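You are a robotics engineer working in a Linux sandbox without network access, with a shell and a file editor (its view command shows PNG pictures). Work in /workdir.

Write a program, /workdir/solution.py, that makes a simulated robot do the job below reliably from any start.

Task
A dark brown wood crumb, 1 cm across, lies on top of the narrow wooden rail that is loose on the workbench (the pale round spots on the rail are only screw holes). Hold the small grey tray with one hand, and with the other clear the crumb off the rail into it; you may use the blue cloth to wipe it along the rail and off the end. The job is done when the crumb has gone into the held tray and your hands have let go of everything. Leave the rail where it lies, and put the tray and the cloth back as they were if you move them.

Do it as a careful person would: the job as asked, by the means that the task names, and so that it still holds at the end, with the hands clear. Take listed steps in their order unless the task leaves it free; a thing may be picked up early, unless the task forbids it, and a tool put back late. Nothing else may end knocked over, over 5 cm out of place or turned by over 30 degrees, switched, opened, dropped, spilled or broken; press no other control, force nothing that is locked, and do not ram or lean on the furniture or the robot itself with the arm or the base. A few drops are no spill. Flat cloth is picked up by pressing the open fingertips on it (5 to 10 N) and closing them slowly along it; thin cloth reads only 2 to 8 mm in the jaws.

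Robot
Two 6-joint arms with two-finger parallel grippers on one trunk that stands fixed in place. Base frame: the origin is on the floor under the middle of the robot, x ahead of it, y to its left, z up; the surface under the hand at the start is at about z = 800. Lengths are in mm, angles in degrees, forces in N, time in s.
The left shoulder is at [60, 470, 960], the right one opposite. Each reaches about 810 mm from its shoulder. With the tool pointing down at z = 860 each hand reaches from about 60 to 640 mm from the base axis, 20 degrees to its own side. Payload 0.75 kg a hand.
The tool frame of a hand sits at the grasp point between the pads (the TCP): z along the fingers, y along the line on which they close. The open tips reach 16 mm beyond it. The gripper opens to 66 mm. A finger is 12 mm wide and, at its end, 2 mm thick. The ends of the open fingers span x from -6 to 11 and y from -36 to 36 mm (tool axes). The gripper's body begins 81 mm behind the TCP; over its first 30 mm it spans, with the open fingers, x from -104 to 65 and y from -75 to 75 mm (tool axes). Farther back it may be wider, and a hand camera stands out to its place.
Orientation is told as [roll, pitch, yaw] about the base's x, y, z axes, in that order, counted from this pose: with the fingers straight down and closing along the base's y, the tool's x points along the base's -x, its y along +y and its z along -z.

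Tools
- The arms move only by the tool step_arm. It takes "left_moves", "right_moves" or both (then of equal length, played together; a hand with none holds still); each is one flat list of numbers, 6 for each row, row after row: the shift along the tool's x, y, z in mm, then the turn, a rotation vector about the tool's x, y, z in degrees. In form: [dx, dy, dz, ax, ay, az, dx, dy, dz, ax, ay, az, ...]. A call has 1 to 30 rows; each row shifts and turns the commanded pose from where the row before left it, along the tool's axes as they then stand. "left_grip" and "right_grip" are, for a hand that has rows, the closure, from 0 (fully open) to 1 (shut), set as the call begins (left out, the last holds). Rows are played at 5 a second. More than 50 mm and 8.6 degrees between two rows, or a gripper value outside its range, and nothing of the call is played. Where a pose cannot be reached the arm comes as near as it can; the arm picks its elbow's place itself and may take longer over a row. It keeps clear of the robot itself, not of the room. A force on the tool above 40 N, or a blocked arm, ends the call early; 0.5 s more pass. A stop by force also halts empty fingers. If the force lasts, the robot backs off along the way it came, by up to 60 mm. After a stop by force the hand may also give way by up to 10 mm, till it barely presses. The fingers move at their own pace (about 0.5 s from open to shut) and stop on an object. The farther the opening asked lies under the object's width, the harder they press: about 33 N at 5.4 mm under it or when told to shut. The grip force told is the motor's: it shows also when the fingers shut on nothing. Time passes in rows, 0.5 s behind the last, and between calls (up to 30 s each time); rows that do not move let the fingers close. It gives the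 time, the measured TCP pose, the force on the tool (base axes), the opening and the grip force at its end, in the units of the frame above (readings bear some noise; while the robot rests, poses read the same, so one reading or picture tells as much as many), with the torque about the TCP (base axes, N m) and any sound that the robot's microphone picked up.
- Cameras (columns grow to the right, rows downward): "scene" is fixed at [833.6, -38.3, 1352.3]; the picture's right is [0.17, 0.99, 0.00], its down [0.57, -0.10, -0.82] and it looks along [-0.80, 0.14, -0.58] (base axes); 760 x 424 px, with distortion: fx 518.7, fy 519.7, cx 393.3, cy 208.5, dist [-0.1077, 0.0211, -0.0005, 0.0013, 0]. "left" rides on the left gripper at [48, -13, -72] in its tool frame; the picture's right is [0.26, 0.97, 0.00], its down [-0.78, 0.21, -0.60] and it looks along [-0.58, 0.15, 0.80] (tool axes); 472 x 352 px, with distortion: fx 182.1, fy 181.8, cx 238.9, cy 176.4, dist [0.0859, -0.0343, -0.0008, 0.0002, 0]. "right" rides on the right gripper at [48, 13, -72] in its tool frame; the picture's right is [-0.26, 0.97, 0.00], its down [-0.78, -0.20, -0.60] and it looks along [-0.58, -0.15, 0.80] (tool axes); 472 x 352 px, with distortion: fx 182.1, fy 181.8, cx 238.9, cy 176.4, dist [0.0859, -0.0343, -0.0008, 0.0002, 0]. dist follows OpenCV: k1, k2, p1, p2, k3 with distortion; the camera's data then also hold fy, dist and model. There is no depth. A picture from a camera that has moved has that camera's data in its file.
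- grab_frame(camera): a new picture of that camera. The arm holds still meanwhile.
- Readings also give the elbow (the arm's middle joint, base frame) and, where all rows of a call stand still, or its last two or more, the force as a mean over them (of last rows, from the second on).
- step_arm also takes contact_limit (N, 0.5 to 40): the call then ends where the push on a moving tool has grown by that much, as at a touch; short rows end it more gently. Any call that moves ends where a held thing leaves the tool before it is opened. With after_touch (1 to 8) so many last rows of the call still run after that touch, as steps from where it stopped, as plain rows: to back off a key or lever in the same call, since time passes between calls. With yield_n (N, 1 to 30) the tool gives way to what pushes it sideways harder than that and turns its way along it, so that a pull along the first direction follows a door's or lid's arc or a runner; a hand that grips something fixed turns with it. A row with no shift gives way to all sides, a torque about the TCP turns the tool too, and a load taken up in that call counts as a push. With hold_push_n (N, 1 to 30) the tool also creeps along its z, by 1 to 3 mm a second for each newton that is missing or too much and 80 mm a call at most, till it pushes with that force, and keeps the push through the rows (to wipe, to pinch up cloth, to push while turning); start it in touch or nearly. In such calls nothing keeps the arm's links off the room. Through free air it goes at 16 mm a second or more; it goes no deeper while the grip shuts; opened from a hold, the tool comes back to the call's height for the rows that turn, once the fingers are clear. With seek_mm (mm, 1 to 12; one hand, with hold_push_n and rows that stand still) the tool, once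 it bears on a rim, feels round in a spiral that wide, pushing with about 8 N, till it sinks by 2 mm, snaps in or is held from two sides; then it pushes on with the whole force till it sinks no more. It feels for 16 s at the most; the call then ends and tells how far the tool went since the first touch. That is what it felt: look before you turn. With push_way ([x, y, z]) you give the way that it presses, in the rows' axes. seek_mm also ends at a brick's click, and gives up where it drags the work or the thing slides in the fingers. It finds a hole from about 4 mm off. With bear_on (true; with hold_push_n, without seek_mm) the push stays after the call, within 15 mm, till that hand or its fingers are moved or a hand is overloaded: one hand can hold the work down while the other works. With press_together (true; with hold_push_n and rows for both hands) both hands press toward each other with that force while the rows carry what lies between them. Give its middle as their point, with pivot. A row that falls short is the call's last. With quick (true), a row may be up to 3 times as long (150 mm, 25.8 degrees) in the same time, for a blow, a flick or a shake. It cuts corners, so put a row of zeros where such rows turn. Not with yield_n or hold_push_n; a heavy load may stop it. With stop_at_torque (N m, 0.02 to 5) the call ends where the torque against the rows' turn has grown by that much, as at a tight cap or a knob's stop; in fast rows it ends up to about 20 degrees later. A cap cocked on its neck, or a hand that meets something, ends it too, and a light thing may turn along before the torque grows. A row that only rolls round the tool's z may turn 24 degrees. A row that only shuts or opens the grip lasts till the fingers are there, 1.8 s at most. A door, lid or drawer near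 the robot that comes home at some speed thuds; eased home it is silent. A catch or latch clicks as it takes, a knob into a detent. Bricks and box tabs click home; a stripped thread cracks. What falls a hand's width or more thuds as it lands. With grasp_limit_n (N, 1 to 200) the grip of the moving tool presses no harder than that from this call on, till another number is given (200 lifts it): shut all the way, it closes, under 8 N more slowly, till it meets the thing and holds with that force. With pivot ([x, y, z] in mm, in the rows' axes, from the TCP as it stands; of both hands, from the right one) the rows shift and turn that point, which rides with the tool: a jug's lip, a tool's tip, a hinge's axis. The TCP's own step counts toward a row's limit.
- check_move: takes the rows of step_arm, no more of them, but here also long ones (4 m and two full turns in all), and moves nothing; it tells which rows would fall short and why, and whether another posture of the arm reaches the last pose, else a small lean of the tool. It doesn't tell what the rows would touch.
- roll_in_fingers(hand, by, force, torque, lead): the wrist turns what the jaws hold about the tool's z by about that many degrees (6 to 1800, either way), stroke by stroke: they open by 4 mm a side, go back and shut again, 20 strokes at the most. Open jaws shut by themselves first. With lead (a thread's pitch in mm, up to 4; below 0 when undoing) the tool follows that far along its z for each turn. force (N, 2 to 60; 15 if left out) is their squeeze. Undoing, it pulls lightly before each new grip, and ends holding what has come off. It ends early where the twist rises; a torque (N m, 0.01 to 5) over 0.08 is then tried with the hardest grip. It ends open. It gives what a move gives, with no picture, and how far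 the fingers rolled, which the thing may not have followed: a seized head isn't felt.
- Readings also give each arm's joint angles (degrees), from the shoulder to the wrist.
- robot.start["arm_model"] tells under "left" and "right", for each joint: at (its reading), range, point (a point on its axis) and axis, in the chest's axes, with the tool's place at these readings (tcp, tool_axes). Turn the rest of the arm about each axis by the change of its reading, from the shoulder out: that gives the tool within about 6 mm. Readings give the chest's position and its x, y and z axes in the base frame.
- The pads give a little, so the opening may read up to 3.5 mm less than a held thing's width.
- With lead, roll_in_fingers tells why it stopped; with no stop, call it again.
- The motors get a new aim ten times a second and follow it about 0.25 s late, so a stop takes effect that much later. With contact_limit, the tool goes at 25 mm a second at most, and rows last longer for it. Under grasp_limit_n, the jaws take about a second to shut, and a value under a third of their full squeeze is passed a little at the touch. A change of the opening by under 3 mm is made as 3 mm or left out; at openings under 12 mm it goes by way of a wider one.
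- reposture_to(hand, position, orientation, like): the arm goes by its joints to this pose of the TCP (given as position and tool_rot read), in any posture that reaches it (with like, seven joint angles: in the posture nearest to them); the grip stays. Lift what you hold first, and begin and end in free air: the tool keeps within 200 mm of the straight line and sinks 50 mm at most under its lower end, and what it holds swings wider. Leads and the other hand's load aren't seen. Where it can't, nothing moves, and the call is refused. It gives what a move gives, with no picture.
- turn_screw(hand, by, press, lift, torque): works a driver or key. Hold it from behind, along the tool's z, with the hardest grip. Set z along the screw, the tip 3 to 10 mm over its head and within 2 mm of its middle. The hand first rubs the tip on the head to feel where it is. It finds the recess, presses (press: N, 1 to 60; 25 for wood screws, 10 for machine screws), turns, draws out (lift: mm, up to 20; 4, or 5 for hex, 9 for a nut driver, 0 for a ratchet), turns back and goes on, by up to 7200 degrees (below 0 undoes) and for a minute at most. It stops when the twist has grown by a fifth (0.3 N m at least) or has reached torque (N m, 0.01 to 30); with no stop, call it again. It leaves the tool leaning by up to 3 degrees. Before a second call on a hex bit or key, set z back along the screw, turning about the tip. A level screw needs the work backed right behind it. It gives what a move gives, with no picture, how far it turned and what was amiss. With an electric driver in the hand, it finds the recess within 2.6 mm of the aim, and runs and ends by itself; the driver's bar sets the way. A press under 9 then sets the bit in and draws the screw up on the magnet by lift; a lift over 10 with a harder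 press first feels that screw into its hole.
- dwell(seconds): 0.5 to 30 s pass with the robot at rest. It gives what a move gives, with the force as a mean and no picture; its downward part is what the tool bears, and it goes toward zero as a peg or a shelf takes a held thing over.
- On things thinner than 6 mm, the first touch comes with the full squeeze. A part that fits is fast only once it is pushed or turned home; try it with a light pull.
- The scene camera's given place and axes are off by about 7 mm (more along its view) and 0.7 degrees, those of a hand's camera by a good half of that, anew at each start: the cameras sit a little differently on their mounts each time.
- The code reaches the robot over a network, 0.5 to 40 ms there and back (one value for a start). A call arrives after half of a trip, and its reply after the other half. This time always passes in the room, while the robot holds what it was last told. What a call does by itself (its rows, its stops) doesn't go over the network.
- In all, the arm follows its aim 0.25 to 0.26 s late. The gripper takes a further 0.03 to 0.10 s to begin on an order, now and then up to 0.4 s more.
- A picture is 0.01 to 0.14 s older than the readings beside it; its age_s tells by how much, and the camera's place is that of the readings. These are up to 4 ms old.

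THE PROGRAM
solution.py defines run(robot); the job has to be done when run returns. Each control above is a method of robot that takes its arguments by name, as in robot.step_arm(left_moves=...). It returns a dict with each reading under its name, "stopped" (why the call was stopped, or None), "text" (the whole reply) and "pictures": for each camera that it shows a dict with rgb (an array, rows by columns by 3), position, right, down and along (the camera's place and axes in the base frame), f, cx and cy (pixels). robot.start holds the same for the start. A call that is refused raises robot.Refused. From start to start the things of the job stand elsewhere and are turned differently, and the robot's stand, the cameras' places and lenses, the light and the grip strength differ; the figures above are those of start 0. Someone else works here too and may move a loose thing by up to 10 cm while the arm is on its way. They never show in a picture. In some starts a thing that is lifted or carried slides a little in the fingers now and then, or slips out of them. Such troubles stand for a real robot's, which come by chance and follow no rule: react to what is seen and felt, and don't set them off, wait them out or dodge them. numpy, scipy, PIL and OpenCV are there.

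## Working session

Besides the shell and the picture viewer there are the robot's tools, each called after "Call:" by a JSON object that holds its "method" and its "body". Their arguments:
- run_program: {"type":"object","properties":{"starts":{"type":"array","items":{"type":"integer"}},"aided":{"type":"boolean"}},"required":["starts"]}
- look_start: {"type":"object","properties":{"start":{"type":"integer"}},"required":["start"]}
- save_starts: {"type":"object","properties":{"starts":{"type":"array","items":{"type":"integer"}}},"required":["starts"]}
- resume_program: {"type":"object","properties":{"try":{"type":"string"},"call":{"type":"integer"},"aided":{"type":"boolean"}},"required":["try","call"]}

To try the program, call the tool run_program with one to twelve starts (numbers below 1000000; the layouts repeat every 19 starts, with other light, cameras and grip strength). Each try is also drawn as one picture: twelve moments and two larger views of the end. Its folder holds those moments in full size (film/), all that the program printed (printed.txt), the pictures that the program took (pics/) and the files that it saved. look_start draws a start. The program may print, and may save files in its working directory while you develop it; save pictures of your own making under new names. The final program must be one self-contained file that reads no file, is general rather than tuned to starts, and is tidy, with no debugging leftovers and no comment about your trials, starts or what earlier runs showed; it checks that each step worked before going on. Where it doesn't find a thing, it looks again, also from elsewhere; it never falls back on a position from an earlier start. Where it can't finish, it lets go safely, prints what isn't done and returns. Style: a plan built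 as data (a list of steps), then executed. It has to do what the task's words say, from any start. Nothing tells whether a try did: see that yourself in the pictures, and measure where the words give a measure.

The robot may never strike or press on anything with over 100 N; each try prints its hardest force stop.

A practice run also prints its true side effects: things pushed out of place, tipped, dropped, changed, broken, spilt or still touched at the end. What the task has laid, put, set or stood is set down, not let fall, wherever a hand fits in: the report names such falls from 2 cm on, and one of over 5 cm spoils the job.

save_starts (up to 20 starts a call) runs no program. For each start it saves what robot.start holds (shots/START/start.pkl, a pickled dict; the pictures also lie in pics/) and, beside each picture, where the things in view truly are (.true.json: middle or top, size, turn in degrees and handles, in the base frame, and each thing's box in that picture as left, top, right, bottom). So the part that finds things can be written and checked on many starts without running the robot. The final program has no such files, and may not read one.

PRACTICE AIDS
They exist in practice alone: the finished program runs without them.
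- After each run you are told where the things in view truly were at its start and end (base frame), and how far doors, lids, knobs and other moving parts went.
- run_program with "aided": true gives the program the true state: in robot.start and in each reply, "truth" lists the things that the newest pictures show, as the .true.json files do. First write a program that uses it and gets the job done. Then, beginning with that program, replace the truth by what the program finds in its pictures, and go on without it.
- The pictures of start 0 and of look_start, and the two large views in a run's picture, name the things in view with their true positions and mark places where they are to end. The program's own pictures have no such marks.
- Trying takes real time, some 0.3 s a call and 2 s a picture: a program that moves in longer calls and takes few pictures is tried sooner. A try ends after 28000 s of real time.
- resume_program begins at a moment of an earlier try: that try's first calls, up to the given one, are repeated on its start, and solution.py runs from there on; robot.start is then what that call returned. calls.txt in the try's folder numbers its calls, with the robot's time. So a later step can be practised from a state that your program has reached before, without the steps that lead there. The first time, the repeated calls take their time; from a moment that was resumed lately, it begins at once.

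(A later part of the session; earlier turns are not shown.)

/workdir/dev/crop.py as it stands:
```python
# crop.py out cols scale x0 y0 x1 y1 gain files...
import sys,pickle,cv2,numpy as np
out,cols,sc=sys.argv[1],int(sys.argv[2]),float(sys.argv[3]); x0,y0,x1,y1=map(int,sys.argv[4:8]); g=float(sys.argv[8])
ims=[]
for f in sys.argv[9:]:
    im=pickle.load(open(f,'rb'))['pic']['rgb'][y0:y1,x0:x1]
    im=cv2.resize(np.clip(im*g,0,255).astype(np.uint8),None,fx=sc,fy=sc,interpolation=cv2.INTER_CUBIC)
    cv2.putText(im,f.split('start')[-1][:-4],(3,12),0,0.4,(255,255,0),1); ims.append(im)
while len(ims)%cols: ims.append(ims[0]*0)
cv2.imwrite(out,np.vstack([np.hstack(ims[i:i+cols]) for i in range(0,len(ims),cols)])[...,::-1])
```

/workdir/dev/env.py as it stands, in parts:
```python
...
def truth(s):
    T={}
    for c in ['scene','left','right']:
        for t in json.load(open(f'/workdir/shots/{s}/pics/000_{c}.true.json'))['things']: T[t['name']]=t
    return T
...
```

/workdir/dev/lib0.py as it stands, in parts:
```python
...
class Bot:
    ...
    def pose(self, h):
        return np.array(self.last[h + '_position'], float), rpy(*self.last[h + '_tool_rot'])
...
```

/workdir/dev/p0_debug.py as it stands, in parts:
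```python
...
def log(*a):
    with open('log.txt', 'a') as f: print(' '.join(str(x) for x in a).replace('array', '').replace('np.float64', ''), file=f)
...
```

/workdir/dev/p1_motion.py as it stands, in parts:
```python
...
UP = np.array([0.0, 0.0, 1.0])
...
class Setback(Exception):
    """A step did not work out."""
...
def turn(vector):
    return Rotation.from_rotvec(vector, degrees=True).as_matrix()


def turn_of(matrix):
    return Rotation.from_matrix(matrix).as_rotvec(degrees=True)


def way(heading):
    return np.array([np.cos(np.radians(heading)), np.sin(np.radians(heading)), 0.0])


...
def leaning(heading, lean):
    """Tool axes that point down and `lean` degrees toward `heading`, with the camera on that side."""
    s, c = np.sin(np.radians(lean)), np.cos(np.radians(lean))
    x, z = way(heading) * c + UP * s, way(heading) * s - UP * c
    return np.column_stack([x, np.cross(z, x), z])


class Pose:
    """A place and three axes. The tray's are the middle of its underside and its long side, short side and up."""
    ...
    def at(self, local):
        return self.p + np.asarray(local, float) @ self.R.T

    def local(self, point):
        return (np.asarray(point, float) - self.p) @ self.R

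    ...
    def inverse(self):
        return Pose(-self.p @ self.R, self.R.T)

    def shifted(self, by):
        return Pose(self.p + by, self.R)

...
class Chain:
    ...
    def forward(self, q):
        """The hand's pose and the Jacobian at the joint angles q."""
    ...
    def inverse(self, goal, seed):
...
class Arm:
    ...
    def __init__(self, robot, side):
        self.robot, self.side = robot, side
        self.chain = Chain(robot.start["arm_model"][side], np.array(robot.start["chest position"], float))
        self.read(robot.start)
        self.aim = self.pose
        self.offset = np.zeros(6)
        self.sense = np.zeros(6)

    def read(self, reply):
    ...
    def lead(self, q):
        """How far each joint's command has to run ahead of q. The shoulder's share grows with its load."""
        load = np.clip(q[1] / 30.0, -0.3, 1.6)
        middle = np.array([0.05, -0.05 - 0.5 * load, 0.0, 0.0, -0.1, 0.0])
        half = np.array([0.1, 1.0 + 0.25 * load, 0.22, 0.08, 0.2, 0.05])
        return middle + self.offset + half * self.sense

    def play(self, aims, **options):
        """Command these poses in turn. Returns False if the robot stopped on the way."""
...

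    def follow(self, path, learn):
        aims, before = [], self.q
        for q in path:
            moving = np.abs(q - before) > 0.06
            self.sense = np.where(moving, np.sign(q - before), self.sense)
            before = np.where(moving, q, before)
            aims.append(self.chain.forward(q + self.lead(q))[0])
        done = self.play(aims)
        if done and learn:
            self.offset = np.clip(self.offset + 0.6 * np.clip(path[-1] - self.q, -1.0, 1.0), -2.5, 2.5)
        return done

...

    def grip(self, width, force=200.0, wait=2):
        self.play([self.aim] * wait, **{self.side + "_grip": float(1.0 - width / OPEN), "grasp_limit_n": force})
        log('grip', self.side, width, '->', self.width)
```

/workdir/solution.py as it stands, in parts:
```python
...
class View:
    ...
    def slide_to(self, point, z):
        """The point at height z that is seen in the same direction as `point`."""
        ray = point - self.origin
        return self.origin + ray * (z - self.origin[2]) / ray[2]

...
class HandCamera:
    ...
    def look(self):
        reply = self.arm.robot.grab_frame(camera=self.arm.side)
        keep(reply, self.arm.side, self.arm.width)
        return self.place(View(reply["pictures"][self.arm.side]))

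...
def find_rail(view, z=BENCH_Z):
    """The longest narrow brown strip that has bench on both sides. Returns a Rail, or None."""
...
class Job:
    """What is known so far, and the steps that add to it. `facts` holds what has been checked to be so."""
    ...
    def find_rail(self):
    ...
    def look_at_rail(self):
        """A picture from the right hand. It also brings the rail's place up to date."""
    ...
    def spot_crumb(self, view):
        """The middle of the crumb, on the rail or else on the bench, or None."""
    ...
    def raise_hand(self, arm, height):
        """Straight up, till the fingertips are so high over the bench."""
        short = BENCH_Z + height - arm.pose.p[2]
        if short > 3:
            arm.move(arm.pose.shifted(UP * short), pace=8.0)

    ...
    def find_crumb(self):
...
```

View /tmp/a.png

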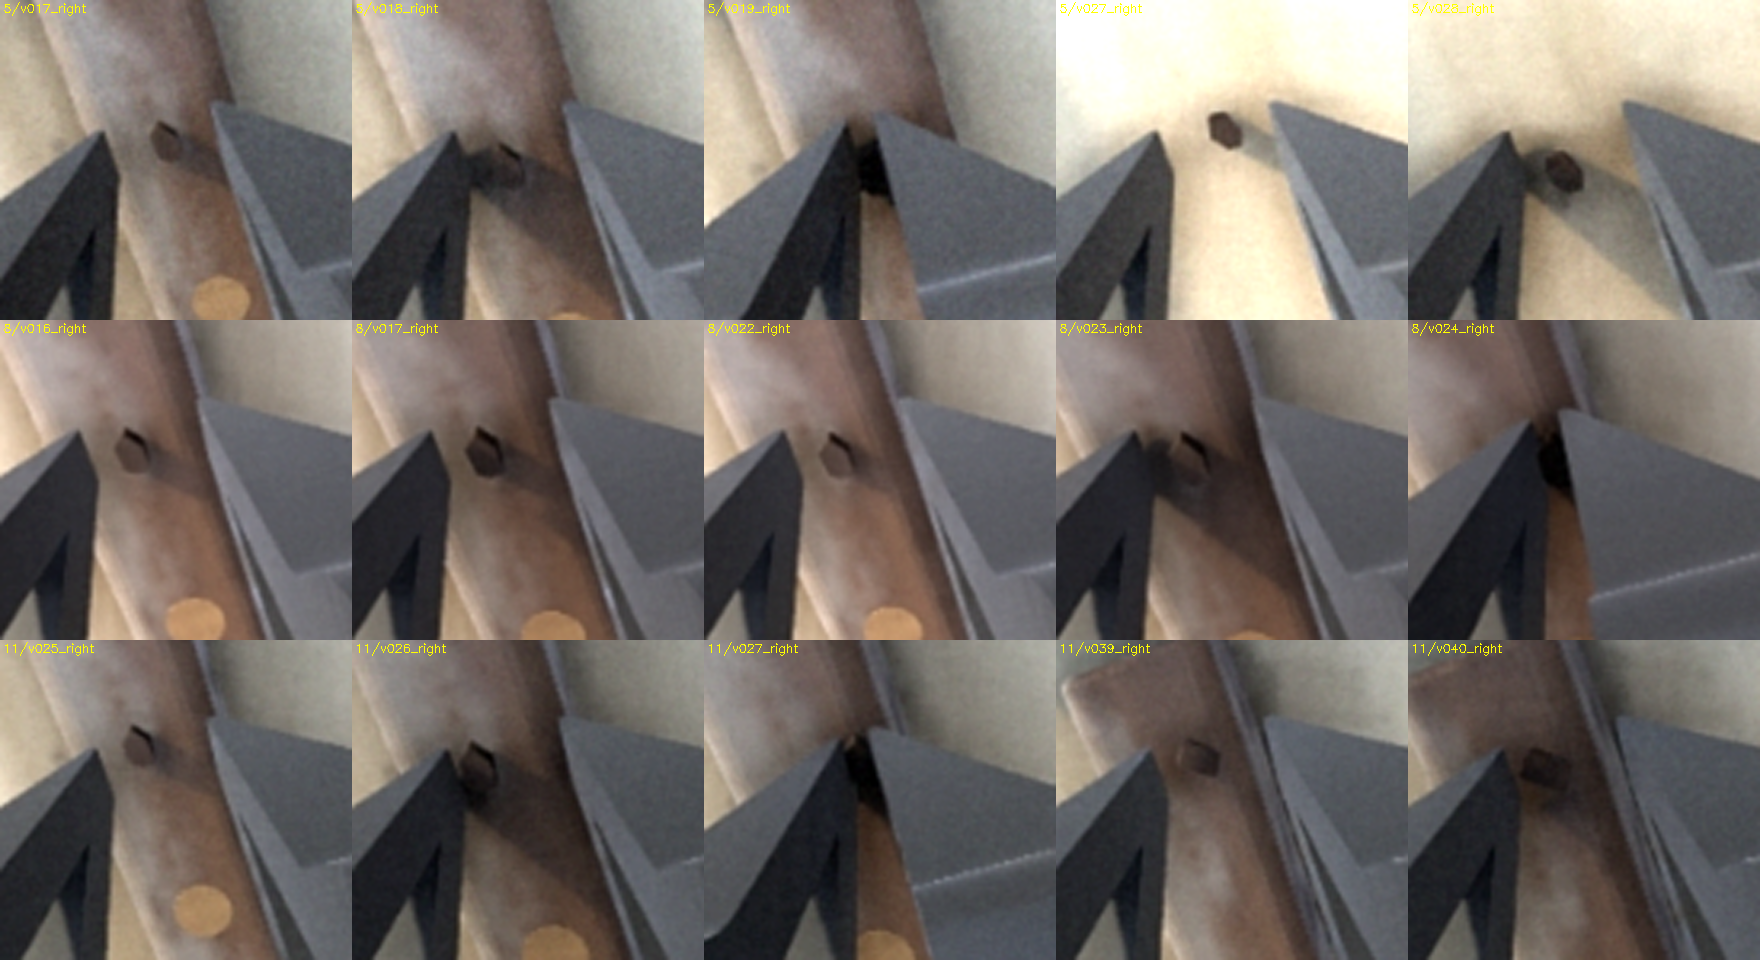

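```bash
cd /workdir
sed -n '1,/STEP find the crumb/p' runs/011_start8/log.txt | cut -c1-150 | sed 's/ off .*//'
```

```text
STEP find the rail
move right [ 400. -160. 1020.] err [ 1.   1.1 -0.3] q [26.  6. 99. 43. 62. 99.]
LOOK 1 right  tray [430, 104, 816] -93 0 chip [420, -30, 840] 90 0
rail [440.5  36.1 838. ] 88.4
STEP find the tray
move left [ 410.  270. 1060.] err [ 0.3 -0.6  0.6] q [ 8. -0. 99. 46. 78. 89.]
LOOK 2 left  tray [430, 104, 816] -93 0 chip [420, -30, 840] 90 0
find_tray 1.04 0.98 [436.1  80.5 834. ] 92.1
left rail True [437.6 -48.8 838. ] 88.4
STEP take hold of the tray
grip choice [26.  43.5 10. ] -87 merit 31.6
move left [392.1 104.1 956.9] err [-1.1  1.4 -2.9] q [ 40.  17.  88.  22.  61. 124.]
LOOK 3 left  tray [430, 104, 816] -93 0 chip [420, -30, 840] 90 0
locate_tray 0.0 [436.1  80.5 834. ] 92.1 tilt [ 1.7 -3.7]
find_tray 1.02 1.0 [418.   98.4 805.2] 92.6
grip left 34.0 -> 33.9
move left [374.1 123.4 861.2] err [ 1.7 -1.6  2.5] q [ 36.  20. 106.  41.  44. 101.]
LOOK 4 left  tray [430, 104, 816] -93 0 chip [420, -30, 840] 90 0
locate_tray 0.0 [418.   98.4 805.2] 92.6 tilt [3.7 4.4]
find_tray 0.87 0.88 [435.9 108.  802.5] 94.2
SETBACK the tray has moved
STEP take hold of the tray
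move left [375.9 122.4 870. ] err [-0.3  0.9  0.8] q [ 36.  18. 107.  41.  44. 101.]
grip choice [26.  43.5 10. ] -86 merit 31.6
move left [390.6 131.3 920.6] err [-2.1  1.1 -1.4] q [ 35.  13. 104.  33.  47. 110.]
LOOK 5 left  tray [430, 104, 816] -93 0 chip [420, -30, 840] 90 0
locate_tray 1.0 [428.6 104.3 808.1] 93.4 tilt [3.8 4. ]
move left [384.4 128.6 864.3] err [ 1.4 -1.   1.6] q [ 34.  20. 106.  41.  44. 102.]
LOOK 6 left  tray [430, 104, 816] -93 0 chip [420, -30, 840] 90 0
locate_tray 1.0 [434.8 109.2 806. ] 94.0 tilt [3.7 4.6]
move left [390.3 133.1 862. ] err [ 0.7 -0.3 -0.8] q [ 33.  20. 106.  42.  44. 100.]
LOOK 7 left  tray [430, 104, 816] -93 0 chip [420, -30, 840] 90 0
locate_tray 1.0 [437.2 109.4 807.4] 94.0 tilt [3.9 4.2]
move left [392.7 133.1 818.8] err [-0.7  0.1 -0.3] q [ 33.  26. 107.  46.  40.  94.]
LOOK 8 left  tray [430, 104, 816] -93 0 chip [420, -30, 840] 90 0
locate_tray 0.57 [441.3 113.1 806.9] 94.4 tilt [4.1 5. ]
find_tray 0.6 0.6 [442.5 115.2 804.7] 94.1
grip left 0.0 -> 2.0
move left [392.9 133.  836.1] err [ 0.1  0.6 -0.2] q [ 33.  24. 106.  44.  41.  97.]
LOOK 9 left  tray [427, 105, 834] -94 0 chip [420, -30, 840] 90 0
in hand 0.69 width 2.0 slid [-2.2 -0.5 -1.3] [-0.1 -0.2 -0.2]
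STEP bring the tray to the rail
move left [393.  133.6 832.9] err [-0.4 -0.9 -0.7] q [ 33.  24. 106.  45.  41.  96.]
move left [373.2  77.6 830.5] err [ 1.8  4.  -2.3] q [ 41.  27. 101.  39.  38. 102.]
LOOK 10 left  tray [407, 49, 829] -97 4 chip [409, -67, 840] 92 0
in hand 0.67 width 2.0 slid [-0.1  0.1  0.2] [-0.2  0.4  1.4]
STEP line the tray up with the rail's end
move right [429.2  -8.6 968. ] err [-0.8 -1.9 -1.6] q [ 43.  31.  66.  25.  61. 127.]
LOOK 11 right  tray [407, 48, 830] -98 5 chip [408, -69, 840] 92 0
locate_tray 0.85 [414.1  59.1 823.5] 83.0 tilt [-3.9 -2. ]
line up [-28.6  11.4   0. ]
move left [346.4  92.9 828.2] err [ 1.9 -3.5  3.6] q [ 43.  23. 108.  42.  35. 100.]
LOOK 12 right  tray [379, 56, 834] -99 5 chip [408, -69, 840] 92 0
locate_tray 0.82 [386.   67.  825.4] 81.1 tilt [-7.7 -2.1]
line up [-2.3 10.   0. ]
move left [346.   99.4 831.8] err [ 0.5 -2.6  2. ] q [ 42.  21. 110.  43.  35.  98.]
LOOK 13 right  tray [377, 63, 836] -99 5 chip [408, -69, 840] 92 0
locate_tray 0.85 [383.7  74.7 827.6] 80.9 tilt [-7.2 -2.4]
line up [0.1 0.4 0. ]
STEP find the crumb
```

```bash
cd /workdir; ls runs/011_start8 | head -50; python3 - <<'EOF'
exec(open('/workdir/dev/env.py').read())
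for s in range(19):
    try: T=truth(s)
    except Exception as e: print(s,e); continue
    print(s, {n[-8:]:([int(v) for v in t['centre']][:2], int(t['yaw'])) for n,t in T.items()})
print(T)
EOF
```

```text
calls.txt
film
film.png
log.txt
pics
printed.txt
solution.py
v001_right.pkl
v002_left.pkl
v003_left.pkl
v004_left.pkl
v005_left.pkl
v006_left.pkl
v007_left.pkl
v008_left.pkl
v009_left.pkl
v010_left.pkl
v011_right.pkl
v012_right.pkl
v013_right.pkl
v014_right.pkl
v015_right.pkl
v016_right.pkl
v017_right.pkl
v018_right.pkl
v019_left.pkl
v020_right.pkl
v021_right.pkl
v022_right.pkl
v023_right.pkl
v024_right.pkl
v025_left.pkl
v026_right.pkl
v027_right.pkl
v028_left.pkl
v029_right.pkl
v030_left.pkl
v031_left.pkl
v032_left.pklTraceback (most recent call last):
  File "<stdin>", line 5, in <module>
KeyError: 'yaw'
```

```bash
cd /workdir; python3 - <<'EOF'
exec(open('/workdir/dev/env.py').read())
for s in range(19):
    T=truth(s)
    print(s, {n[-8:]:([int(v) for v in t.get('centre',t.get('top',[0,0]))][:2], int(t.get('yaw',999))) for n,t in T.items() if 'yaw' in t})
print(T)
EOF
```

```text
0 {'rew tray': ([367, 100], -166), 'ung chip': ([420, -30], 90), 'toe rail': ([420, -300], 90), ' pry bar': ([625, -131], 90), 'ery pack': ([530, -390], 180), 'il screw': ([688, 293], 90)}
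1 {'rew tray': ([410, 134], 152), 'ung chip': ([420, -30], 90), 'toe rail': ([420, -300], 90), ' pry bar': ([625, -131], 90), 'il screw': ([688, 62], 90), 'ery pack': ([530, -390], -180)}
2 {'rew tray': ([526, 69], -142), 'toe rail': ([420, -350], 90)}
3 {'rew tray': ([345, 69], 6), 'ung chip': ([470, -30], 90), 'toe rail': ([470, -300], 90), ' pry bar': ([675, -131], 90), 'ery pack': ([580, -390], 180), 'il screw': ([738, 62], 90)}
4 {'rew tray': ([286, 102], 39), 'ung chip': ([420, -30], 90), 'toe rail': ([420, -300], 90), ' pry bar': ([625, -131], 90), 'il screw': ([688, 62], 90), 'ery pack': ([530, -390], -180)}
5 {'rew tray': ([312, 17], 24), 'ung chip': ([420, -30], 90), 'toe rail': ([420, -300], 90), ' pry bar': ([625, -131], 90), 'ery pack': ([530, -390], 180), 'il screw': ([688, 293], 90), 'ewdriver': ([745, 19], -92)}
6 {'rew tray': ([567, 106], -83), 'ung chip': ([470, -30], 90), 'toe rail': ([470, -300], 90), ' pry bar': ([675, -131], 90), 'ery pack': ([580, -390], 180)}
7 {'rew tray': ([381, 132], -49), 'ung chip': ([420, -30], 90), 'toe rail': ([420, -300], 90), ' pry bar': ([625, -131], 90), 'il screw': ([688, 62], 90), 'ery pack': ([530, -390], 180)}
8 {'rew tray': ([430, 104], -93), 'ung chip': ([420, -30], 90), 'toe rail': ([420, -300], 90), ' pry bar': ([625, -131], 90)}
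9 {'rew tray': ([364, 63], -53), 'ung chip': ([470, -80], 90), 'toe rail': ([470, -350], 90)}
10 {'rew tray': ([504, 97], 3), 'toe rail': ([470, -300], 90)}
11 {'rew tray': ([309, 93], -43), 'ung chip': ([420, -30], 90), 'toe rail': ([420, -300], 90), ' pry bar': ([625, -131], 90), 'ery pack': ([530, -390], 180), 'il screw': ([688, 62], 90)}
12 {'rew tray': ([305, 153], -162), 'ung chip': ([420, -30], 90), 'toe rail': ([420, -300], 90), ' pry bar': ([625, -131], 90), 'il screw': ([688, 293], 90)}
13 {'rew tray': ([565, 155], -156), 'ung chip': ([470, -30], 90), 'toe rail': ([470, -300], 90), ' pry bar': ([675, -131], 90)}
14 {'rew tray': ([511, 113], 44), 'ung chip': ([420, -30], 90), 'toe rail': ([420, -300], 90), ' pry bar': ([625, -131], 90)}
15 {'rew tray': ([328, 136], -102), 'ung chip': ([420, -80], 90), 'toe rail': ([420, -350], 90), ' pry bar': ([625, -181], 90), 'il screw': ([688, 243], 90), 'ery pack': ([530, -440], 180)}
16 {'rew tray': ([368, 105], -19), 'ung chip': ([420, -30], 90), 'toe rail': ([420, -300], 90), ' pry bar': ([625, -131], 90)}
17 {'rew tray': ([323, 132], 24), 'ung chip': ([420, -80], 90), 'toe rail': ([420, -350], 90), ' pry bar': ([625, -181], 90), 'il screw': ([688, 12], 90), 'ery pack': ([530, -440], 180)}
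18 {'rew tray': ([365, 78], -129), 'ung chip': ([470, -80], 90), 'toe rail': ([470, -350], 90), ' pry bar': ([675, -181], 90), 'il screw': ([738, 243], 90), 'ery pack': ([580, -440], 180)}
{'screw tray': {'name': 'screw tray', 'centre': [365.0, 78.0, 816.0], 'size': [130.0, 90.0, 32.0], 'yaw': -129.0, 'tilt': 0, 'foot_top_z': [800.0, 832.0], 'box': [343, -5, 497, 129]}, 'bung chip': {'name': 'bung chip', 'centre': [470.0, -80.0, 840.0], 'size': [9.0, 6.0, 5.0], 'yaw': 90.0, 'tilt': 0, 'foot_top_z': [838.0, 843.0]}, 'microfibre cloth': {'name': 'microfibre cloth', 'centre': [499.0, 351.0, 803.0], 'corners': [[323.0, 490.0, 804.0], [365.0, 170.0, 803.0], [686.0, 206.0, 804.0], [643.0, 527.0, 803.0]], 'top_z': 805.0, 'own_corners': [[686.0, 206.0, 804.0], [643.0, 527.0, 803.0], [323.0, 490.0, 804.0], [365.0, 170.0, 803.0]], 'lies_open': 1.0, 'box': [435, 46, 499, 225]}, 'aft toe rail': {'name': 'aft toe rail', 'centre': [470.0, -350.0, 819.0], 'size': [641.0, 32.0, 38.0], 'yaw': 90.0, 'tilt': 0, 'foot_top_z': [800.0, 838.0], 'box': [0, 148, 319, 221]}, 'flat pry bar': {'name': 'flat pry bar', 'centre': [675.0, -181.0, 812.0], 'size': [298.0, 40.0, 24.0], 'yaw': 90.0, 'tilt': 0, 'foot_top_z': [800.0, 824.0], 'box': [193, 225, 314, 247]}, 'spare pack release button': {'name': 'spare pack release button', 'centre': [523.0, -440.0, 825.0], 'moves': 'slides', 'axis': [1.0, 0.0, 0.0], 'now': -0.0, 'shut_open': [0.0, 4.0]}, 'toe rail screw': {'name': 'toe rail screw', 'centre': [738.0, 243.0, 807.0], 'size': [10.0, 10.0, 48.0], 'yaw': 90.0, 'tilt': 0, 'foot_top_z': [783.0, 830.0], 'box': [444, 236, 459, 249]}, 'battery pack': {'name': 'battery pack', 'centre': [580.0, -440.0, 822.0], 'size': [114.0, 76.0, 44.0], 'yaw': 180.0, 'tilt': 180, 'foot_top_z': [800.0, 844.0], 'box': [117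, 212, 145, 247]}}
```

View /workdir/runs/011_start8/film.png

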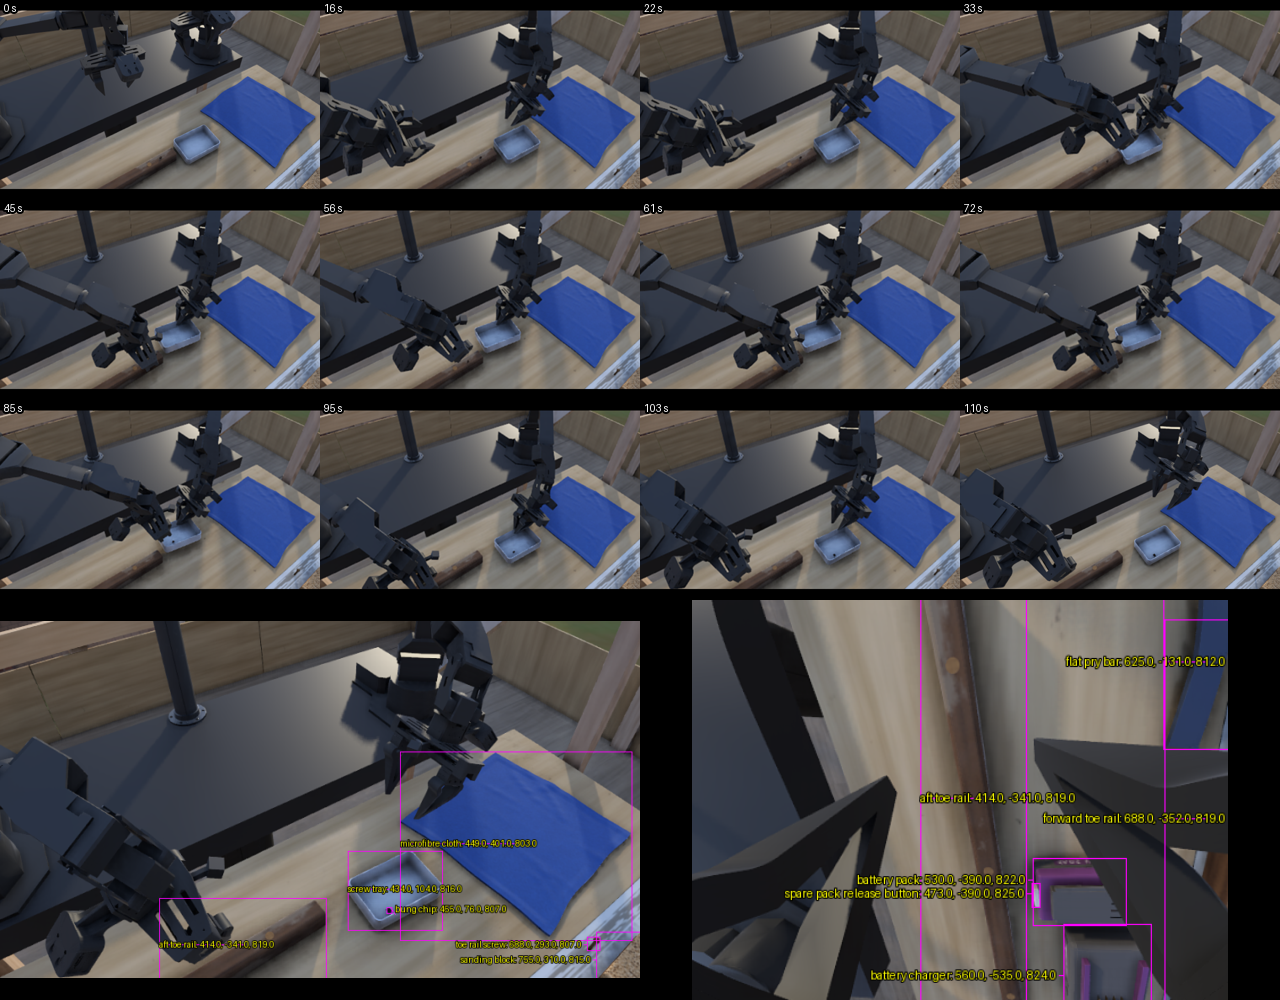

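```bash
cd /workdir; python3 - <<'EOF'
import pickle
for f in ('v009_left','v025_left','v029_right'):
    d=pickle.load(open(f'runs/011_start8/{f}.pkl','rb'))
    print(f,[t for t in d['truth'] if t['name'] in('screw tray','bung chip')])
EOF
cat runs/011_start8/printed.txt | tail; sed -n '20,30p' runs/011_start8/calls.txt | cut -c1-200; ls runs/011_start8/film
python3 dev/crop.py /tmp/a.png 3 1.3 0 0 472 352 1.3 runs/011_start8/v0{11,13,14,26,27,29}_right.pkl
```

```text
v009_left [{'name': 'screw tray', 'centre': [427.0, 105.0, 834.0], 'size': [130.0, 90.0, 32.0], 'yaw': -94.0, 'tilt': 0, 'foot_top_z': [817.0, 850.0]}, {'name': 'bung chip', 'centre': [420.0, -30.0, 840.0], 'size': [9.0, 6.0, 5.0], 'yaw': 90.0, 'tilt': 0, 'foot_top_z': [838.0, 843.0]}]
v025_left [{'name': 'screw tray', 'centre': [377.0, 65.0, 840.0], 'size': [130.0, 90.0, 32.0], 'yaw': -99.0, 'tilt': 5, 'foot_top_z': [819.0, 860.0]}, {'name': 'bung chip', 'centre': [413.0, -70.0, 850.0], 'size': [9.0, 6.0, 5.0], 'yaw': 85.0, 'tilt': 1, 'foot_top_z': [847.0, 852.0]}]
v029_right [{'name': 'screw tray', 'centre': [377.0, 65.0, 841.0], 'size': [130.0, 90.0, 32.0], 'yaw': -99.0, 'tilt': 5, 'foot_top_z': [820.0, 862.0]}, {'name': 'bung chip', 'centre': [390.0, 38.0, 833.0], 'size': [9.0, 6.0, 5.0], 'yaw': 79.0, 'tilt': 5, 'foot_top_z': [830.0, 835.0]}]
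Setback (take hold of the tray): the tray has moved
Setback (pinch the crumb): the crumb is not in the fingers
Done: the crumb is in the tray, and the tray is back in its place.
20 26.4 s step_arm
21 28.1 s step_arm
22 28.1 s grab_frame
23 28.8 s step_arm
24 31.0 s step_arm
25 31.0 s grab_frame
26 33.3 s step_arm
27 33.3 s grab_frame
28 35.5 s step_arm
29 35.5 s grab_frame
30 36.8 s step_arm
00_0s.png
01_16s.png
02_22s.png
03_33s.png
04_45s.png
05_56s.png
06_61s.png
07_72s.png
08_85s.png
09_95s.png
10_103s.png
11_110s.png
```

View /tmp/a.png

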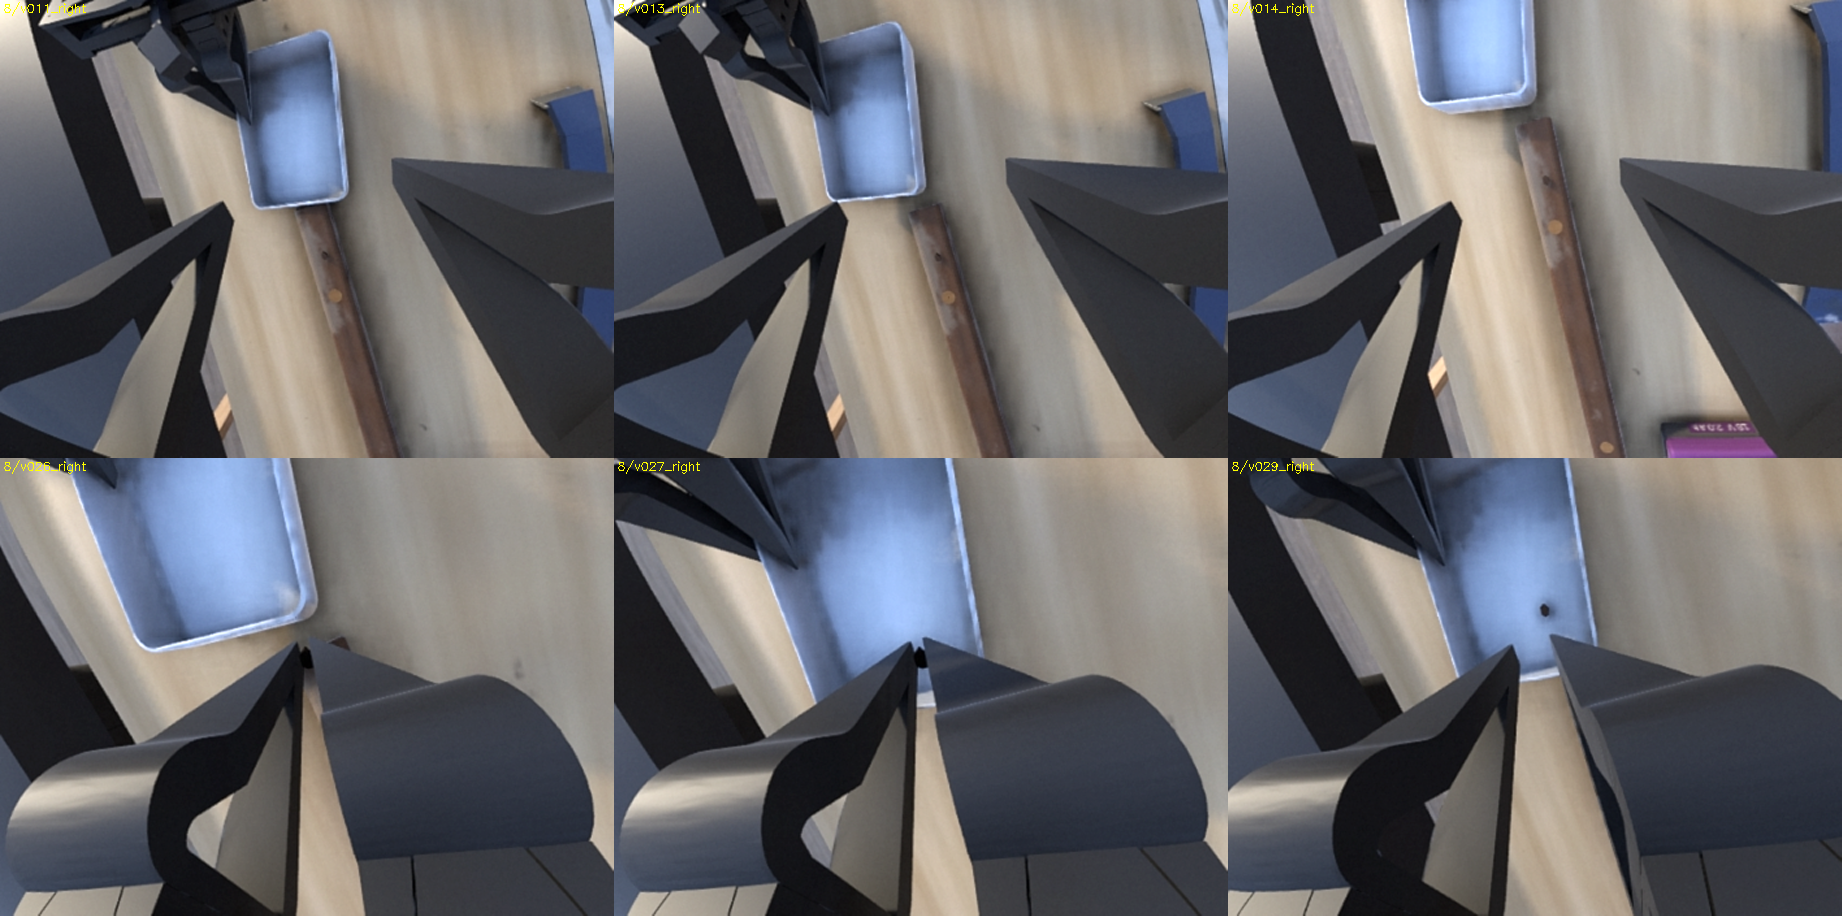

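```bash
cd /workdir
python3 - <<'EOF'
import re,glob
for f in sorted(glob.glob('/workdir/runs/01[01]*/log.txt')):
    L=open(f).read().split('\n')
    for i,l in enumerate(L):
        if l.startswith('touch [') or l.startswith('set down'):
            seq=[];j=i-1
            while L[j].startswith('move'):
                m=re.findall(r'\[([^\]]*)\]',L[j]); g=[float(x) for x in m[0].split()]; e=[float(x) for x in m[1].split()]
                seq.append((g[2],g[2]+e[2])); j-=1
            seq=seq[::-1][-14:]
            print(f.split('/')[-2][4:],l[:5],' '.join('%.0f:%.1f'%(a-800,b-a) for a,b in seq))
EOF
```

```text
start0 touch 
start0 touch 
start0 touch 
start0 touch 
start0 set d 22:0.6 20:1.0 18:0.2 16:0.7 14:0.5 12:1.8 10:3.7
start11 touch 55:2.2 49:-2.8 47:4.0 45:1.1 43:-0.3 41:0.3 39:0.2 37:-0.7 35:1.2 33:3.3
start11 touch 55:4.2 49:-1.3 47:-1.4 45:-1.2 43:3.3
start11 touch 55:4.8 49:-3.0 47:1.0 45:0.5 43:0.3 41:2.3 39:-1.2 37:0.8 35:3.3
start11 touch 17:3.9 11:-2.1 9:2.3 7:-2.2 5:-2.1 3:3.5
start11 set d 17:-0.5 15:0.5 13:0.4 11:1.5 9:3.4
start2 touch 55:-0.9 49:-0.2 47:-1.0 45:0.4 43:-0.4 41:0.0 39:1.6 37:3.1
start2 set d 21:-2.7 19:1.7 17:2.3 15:1.5 13:3.4 11:4.9
start5 touch 55:0.0 49:1.6 47:0.9 45:1.5 43:0.8 41:-0.4 39:0.7 37:2.3 35:3.1 33:5.1
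start5 touch 17:0.3 11:-3.0 9:1.0 7:-1.7 5:0.8 3:-1.1 1:1.6 -1:1.3 -3:3.3 -5:5.3
start5 set d 12:-1.3 10:4.5 8:2.4 6:2.4 4:0.7 2:1.8 -0:2.7 -2:4.6
start5 set d 12:1.5 10:3.3 8:5.2
start8 touch 55:2.2 49:-1.5 47:-1.6 45:0.5 43:2.7
start8 touch 55:1.7 49:1.8 47:-2.6 45:-1.3 43:-2.1 41:-1.3 39:0.7 37:2.9
start8 set d 22:-0.4 20:0.5 18:1.8 16:3.1 14:4.9
```

```bash
cd /workdir; cp -r dev dev_pinch_version; python3 - <<'EOF'
import re
p='/workdir/dev/p1_motion.py'; s=open(p).read()
old=s[s.index("    def follow(self, path, learn):"):s.index("    def grip(self")]
new='''    def follow(self, path, before):
        aims = []
        for q in path:
            moving = np.abs(q - before) > 0.06
            self.sense = np.where(moving, np.sign(q - before), self.sense)
            before = np.where(moving, q, before)
            aims.append(self.chain.forward(q + self.lead(q))[0])
        self.before = before
        if not self.play(aims):
            raise Setback("the %s hand was stopped on its way" % self.side)

    def line(self, start, goal, pace, about):
        """Joint angles on the way to `goal`. The point `about` (tool axes) goes straight, some `pace` mm a step."""
        shift, spin = goal.at(about) - start.at(about), turn_of(goal.R @ start.R.T)
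        n = int(max(np.linalg.norm(shift) / pace, np.linalg.norm(spin) / min(6.0, pace / 2.5)) * 1.25) + 1
        path, q = [], self.q
        for s in np.arange(1, n + 1) / n:
            s = 0.5 * s + 0.5 * s * s * (3 - 2 * s)
            R = turn(spin * s) @ start.R
            q = self.chain.inverse(Pose(start.at(about) + shift * s - R @ about, R), q)
            if q is None or (q < self.chain.range[:, 0]).any() or (q > self.chain.range[:, 1]).any():
                raise Setback("the %s hand does not reach %s" % (self.side, goal.p.round()))
            path.append(q)
        self.goal = goal
        return path

    def move(self, goal, pace=25.0, about=(0.0, 0.0, 0.0)):
        """Go straight to `goal` through free air, and learn from what the joints fall short."""
        path = self.line(self.pose, goal, pace, about)
        self.follow(path, self.q)
        self.offset = np.clip(self.offset + 0.6 * np.clip(path[-1] - self.q, -1.0, 1.0), -2.5, 2.5)
        log('move', self.side, goal.p.round(1), 'err', (self.pose.p - goal.p).round(1), 'q', self.q.round(0), 'off', self.offset.round(1))

    def glide(self, by, pace=4.0):
        """Shift the last goal. The hand keeps pressing on what it touches, and no joint turns back to correct."""
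        self.follow(self.line(self.goal, self.goal.shifted(by), pace, np.zeros(3)), self.before)
        log('glide', self.side, self.goal.p.round(1), 'err', (self.pose.p - self.goal.p).round(1))

    def lower_till_touch(self, depth):
        """Sink straight down, `depth` mm at most, till the hand stalls on something."""
        heights = [self.pose.p[2]]
        for _ in range(int(depth / 2)):
            self.glide(-2.0 * UP)
            heights.append(self.pose.p[2])
            if len(heights) > 3 and heights[-4] - heights[-1] < 1.8 and heights[-1] > self.goal.p[2] + 3.0:
                return True
        return False

'''
s=s.replace(old,new).replace("        self.aim = self.pose\n        self.offset = np.zeros(6)\n        self.sense = np.zeros(6)\n","        self.aim = self.goal = self.pose\n        self.before, self.offset, self.sense = self.q, np.zeros(6), np.zeros(6)\n")
open(p,'w').write(s)
EOF
cat > dev/t_sweep.py <<'EOF'

def pusher(point, heading, roll, jaws):
    R = turn(way(heading - 90) * roll) @ leaning(heading + 90, 0)
    return Pose(point - R @ [3.6, -jaws / 2, 0.0], R)

def run(robot):
    job = Job(robot); arm = job.right
    job.find_rail()
    job.find_crumb()
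    JAWS, ROLL = 26.0, 28.0
    arm.grip(JAWS)
    try:
      for k in range(6):
        for height in (50, 14) if k == 0 else (14,):
            arm.move(pusher(job.crumb - way(job.rail.heading) * 11 + UP * (height - 2.5), job.rail.heading, ROLL, JAWS), pace=15.0)
            view = job.look_at_rail()
            log('rail', view.rail.end, view.rail.heading)
            c = job.spot_crumb(view)
            if c is None or c[2] < 820: return
            job.crumb = c
        rail = view.rail
        start = job.crumb - way(rail.heading) * 11
        arm.move(pusher(start + UP * 14, rail.heading, ROLL, JAWS), pace=4.0)
        arm.glide(-UP * 6)
        ok = arm.lower_till_touch(30)
        blade = arm.pose.at([3.6, -JAWS / 2, 0])
        crumb = view.slide_to(job.crumb, blade[2] + 1.5)
        log('TOUCH', ok, blade, 'crumb-blade', crumb - blade, 'back', rail.local(job.crumb))
        job.right_eye.look()
        back, across = rail.local(job.crumb)
        arm.glide(way(rail.heading + 90) * ((crumb - blade) @ way(rail.heading + 90)) + way(rail.heading) * 4)
        job.right_eye.look()
        run_ = 30.0 if back > 40 else back + 18
        arm.glide(way(rail.heading) * run_ - way(rail.heading + 90) * np.clip(across, -4, 4), pace=8.0 if back > 40 else 16.0)
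        job.right_eye.look()
        job.crumb = job.crumb + way(rail.heading) * (run_ - 2)
        arm.move(arm.pose.shifted(UP * 14 - way(rail.heading) * 6), pace=5.0)
    except Setback as e:
        print(e)
    finally:
        job.raise_hand(arm, 150)
        job.right_eye.look()
EOF
cat dev/p[0-4]*.py dev/t_sweep.py > solution.py; python3 -m py_compile solution.py && echo ok
```

```text
ok
```

Call:
{"method": "run_program", "body": {"starts": [5,8,11,3], "aided": true}}

```text
start 5: the program ran to its end; ended at 58 s after 65 calls; force stops 0; side effects: none; picture: runs/012_start5/film.png
truly, at the start (base frame, mm): screw tray middle [312.0, 17.0, 816.0], turned 24.0 degrees; bung chip middle [420.0, -30.0, 840.0], turned 90.0 degrees; aft toe rail middle [420.0, -300.0, 819.0], turned 90.0 degrees; microfibre cloth middle [449.0, 401.0, 803.0], its own corners [[636.0, 256.0, 804.0], [593.0, 577.0, 803.0], [273.0, 540.0, 804.0], [315.0, 220.0, 803.0]], 100% lying open; flat pry bar middle [625.0, -131.0, 812.0], turned 90.0 degrees; battery pack middle [530.0, -390.0, 822.0], turned 180.0 degrees; toe rail screw middle [688.0, 293.0, 807.0], turned 90.0 degrees; long screwdriver middle [745.0, 19.0, 813.0], turned -92.0 degrees
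truly, at the end (base frame, mm): screw tray middle [312.0, 17.0, 816.0], turned 24.0 degrees; bung chip middle [420.0, 68.0, 802.0], turned 138.0 degrees; flat pry bar middle [625.0, -131.0, 812.0], turned 90.0 degrees; toe rail screw middle [688.0, 62.0, 807.0], turned 90.0 degrees; microfibre cloth middle [449.0, 401.0, 803.0], its own corners [[636.0, 256.0, 804.0], [593.0, 577.0, 803.0], [273.0, 540.0, 804.0], [315.0, 220.0, 803.0]], 100% lying open; aft toe rail middle [419.0, -286.0, 819.0], turned 89.0 degrees; long screwdriver middle [745.0, 19.0, 813.0], turned -92.0 degrees; toe rail screw middle [688.0, 293.0, 807.0], turned 90.0 degrees; spare pack release button middle [473.0, -390.0, 825.0], slid to -0.0 (shut 0.0, open 4.0)
truly, parts that move: spare pack release button slides from 0 (shut) to 4 (open) mm: -0 at the start, -0 to -0 on the way, -0 at the end

start 8: the program ran to its end; ended at 56 s after 60 calls; force stops 0; side effects: none; picture: runs/012_start8/film.png
truly, at the start (base frame, mm): screw tray middle [430.0, 104.0, 816.0], turned -93.0 degrees; bung chip middle [420.0, -30.0, 840.0], turned 90.0 degrees; aft toe rail middle [420.0, -300.0, 819.0], turned 90.0 degrees; microfibre cloth middle [449.0, 401.0, 803.0], its own corners [[636.0, 256.0, 804.0], [593.0, 577.0, 803.0], [273.0, 540.0, 804.0], [315.0, 220.0, 803.0]], 100% lying open; flat pry bar middle [625.0, -131.0, 812.0], turned 90.0 degrees
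truly, at the end (base frame, mm): screw tray middle [430.0, 104.0, 816.0], turned -93.0 degrees; bung chip middle [421.0, 63.0, 806.0], turned 9.0 degrees; flat pry bar middle [625.0, -131.0, 812.0], turned 90.0 degrees; toe rail screw middle [688.0, 62.0, 807.0], turned 90.0 degrees; aft toe rail middle [420.0, -289.0, 819.0], turned 89.0 degrees; long screwdriver middle [745.0, 19.0, 813.0], turned -92.0 degrees; toe rail screw middle [688.0, 293.0, 807.0], turned 90.0 degrees; microfibre cloth middle [449.0, 401.0, 803.0], its own corners [[636.0, 256.0, 804.0], [593.0, 577.0, 803.0], [273.0, 540.0, 804.0], [315.0, 220.0, 803.0]], 100% lying open
truly, parts that move: spare pack release button slides from 0 (shut) to 4 (open) mm: -0 at the start, -0 to -0 on the way, -0 at the end

start 11: the program ran to its end; ended at 64 s after 68 calls; force stops 0; side effects: none; picture: runs/012_start11/film.png
truly, at the start (base frame, mm): screw tray middle [309.0, 93.0, 816.0], turned -43.0 degrees; bung chip middle [420.0, -30.0, 840.0], turned 90.0 degrees; aft toe rail middle [420.0, -300.0, 819.0], turned 90.0 degrees; flat pry bar middle [625.0, -131.0, 812.0], turned 90.0 degrees; microfibre cloth middle [449.0, 401.0, 803.0], its own corners [[636.0, 256.0, 804.0], [593.0, 577.0, 803.0], [273.0, 540.0, 804.0], [315.0, 220.0, 803.0]], 100% lying open; spare pack release button middle [473.0, -390.0, 825.0], slid to -0.0 (shut 0.0, open 4.0); battery pack middle [530.0, -390.0, 822.0], turned 180.0 degrees; toe rail screw middle [688.0, 62.0, 807.0], turned 90.0 degrees
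truly, at the end (base frame, mm): screw tray middle [309.0, 93.0, 816.0], turned -43.0 degrees; bung chip middle [365.0, 119.0, 802.0], turned -173.0 degrees; flat pry bar middle [625.0, -131.0, 812.0], turned 90.0 degrees; toe rail screw middle [688.0, 62.0, 807.0], turned 90.0 degrees; aft toe rail middle [421.0, -277.0, 819.0], turned 89.0 degrees; long screwdriver middle [745.0, 19.0, 813.0], turned -92.0 degrees; microfibre cloth middle [449.0, 401.0, 803.0], its own corners [[636.0, 256.0, 804.0], [593.0, 577.0, 803.0], [273.0, 540.0, 804.0], [315.0, 220.0, 803.0]], 100% lying open; spare pack release button middle [473.0, -390.0, 825.0], slid to -0.0 (shut 0.0, open 4.0)
truly, parts that move: spare pack release button slides from 0 (shut) to 4 (open) mm: -0 at the start, -0 to -0 on the way, -0 at the end

start 3: the program ran to its end; ended at 81 s after 92 calls; force stops 0; side effects: none; picture: runs/012_start3/film.png
truly, at the start (base frame, mm): screw tray middle [345.0, 69.0, 816.0], turned 6.0 degrees; bung chip middle [470.0, -30.0, 840.0], turned 90.0 degrees; aft toe rail middle [470.0, -300.0, 819.0], turned 90.0 degrees; microfibre cloth middle [499.0, 401.0, 803.0], its own corners [[686.0, 256.0, 804.0], [643.0, 577.0, 803.0], [323.0, 540.0, 804.0], [365.0, 220.0, 803.0]], 100% lying open; spare pack release button middle [523.0, -390.0, 825.0], slid to -0.0 (shut 0.0, open 4.0); flat pry bar middle [675.0, -131.0, 812.0], turned 90.0 degrees; battery pack middle [580.0, -390.0, 822.0], turned 180.0 degrees; toe rail screw middle [738.0, 293.0, 807.0], turned 90.0 degrees; toe rail screw middle [738.0, 62.0, 807.0], turned 90.0 degrees
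truly, at the end (base frame, mm): screw tray middle [345.0, 69.0, 816.0], turned 6.0 degrees; bung chip middle [489.0, 52.0, 802.0], turned -5.0 degrees; flat pry bar middle [675.0, -131.0, 812.0], turned 90.0 degrees; toe rail screw middle [738.0, 62.0, 807.0], turned 90.0 degrees; microfibre cloth middle [499.0, 401.0, 803.0], its own corners [[686.0, 256.0, 804.0], [643.0, 577.0, 803.0], [323.0, 540.0, 804.0], [365.0, 220.0, 803.0]], 100% lying open; aft toe rail middle [468.0, -291.0, 819.0], turned 89.0 degrees; long screwdriver middle [795.0, 19.0, 813.0], turned -92.0 degrees; toe rail screw middle [738.0, 293.0, 807.0], turned 90.0 degrees; spare pack release button middle [523.0, -390.0, 825.0], slid to -0.0 (shut 0.0, open 4.0)
truly, parts that move: spare pack release button slides from 0 (shut) to 4 (open) mm: -0 at the start, -0 to -0 on the way, -0 at the end
```

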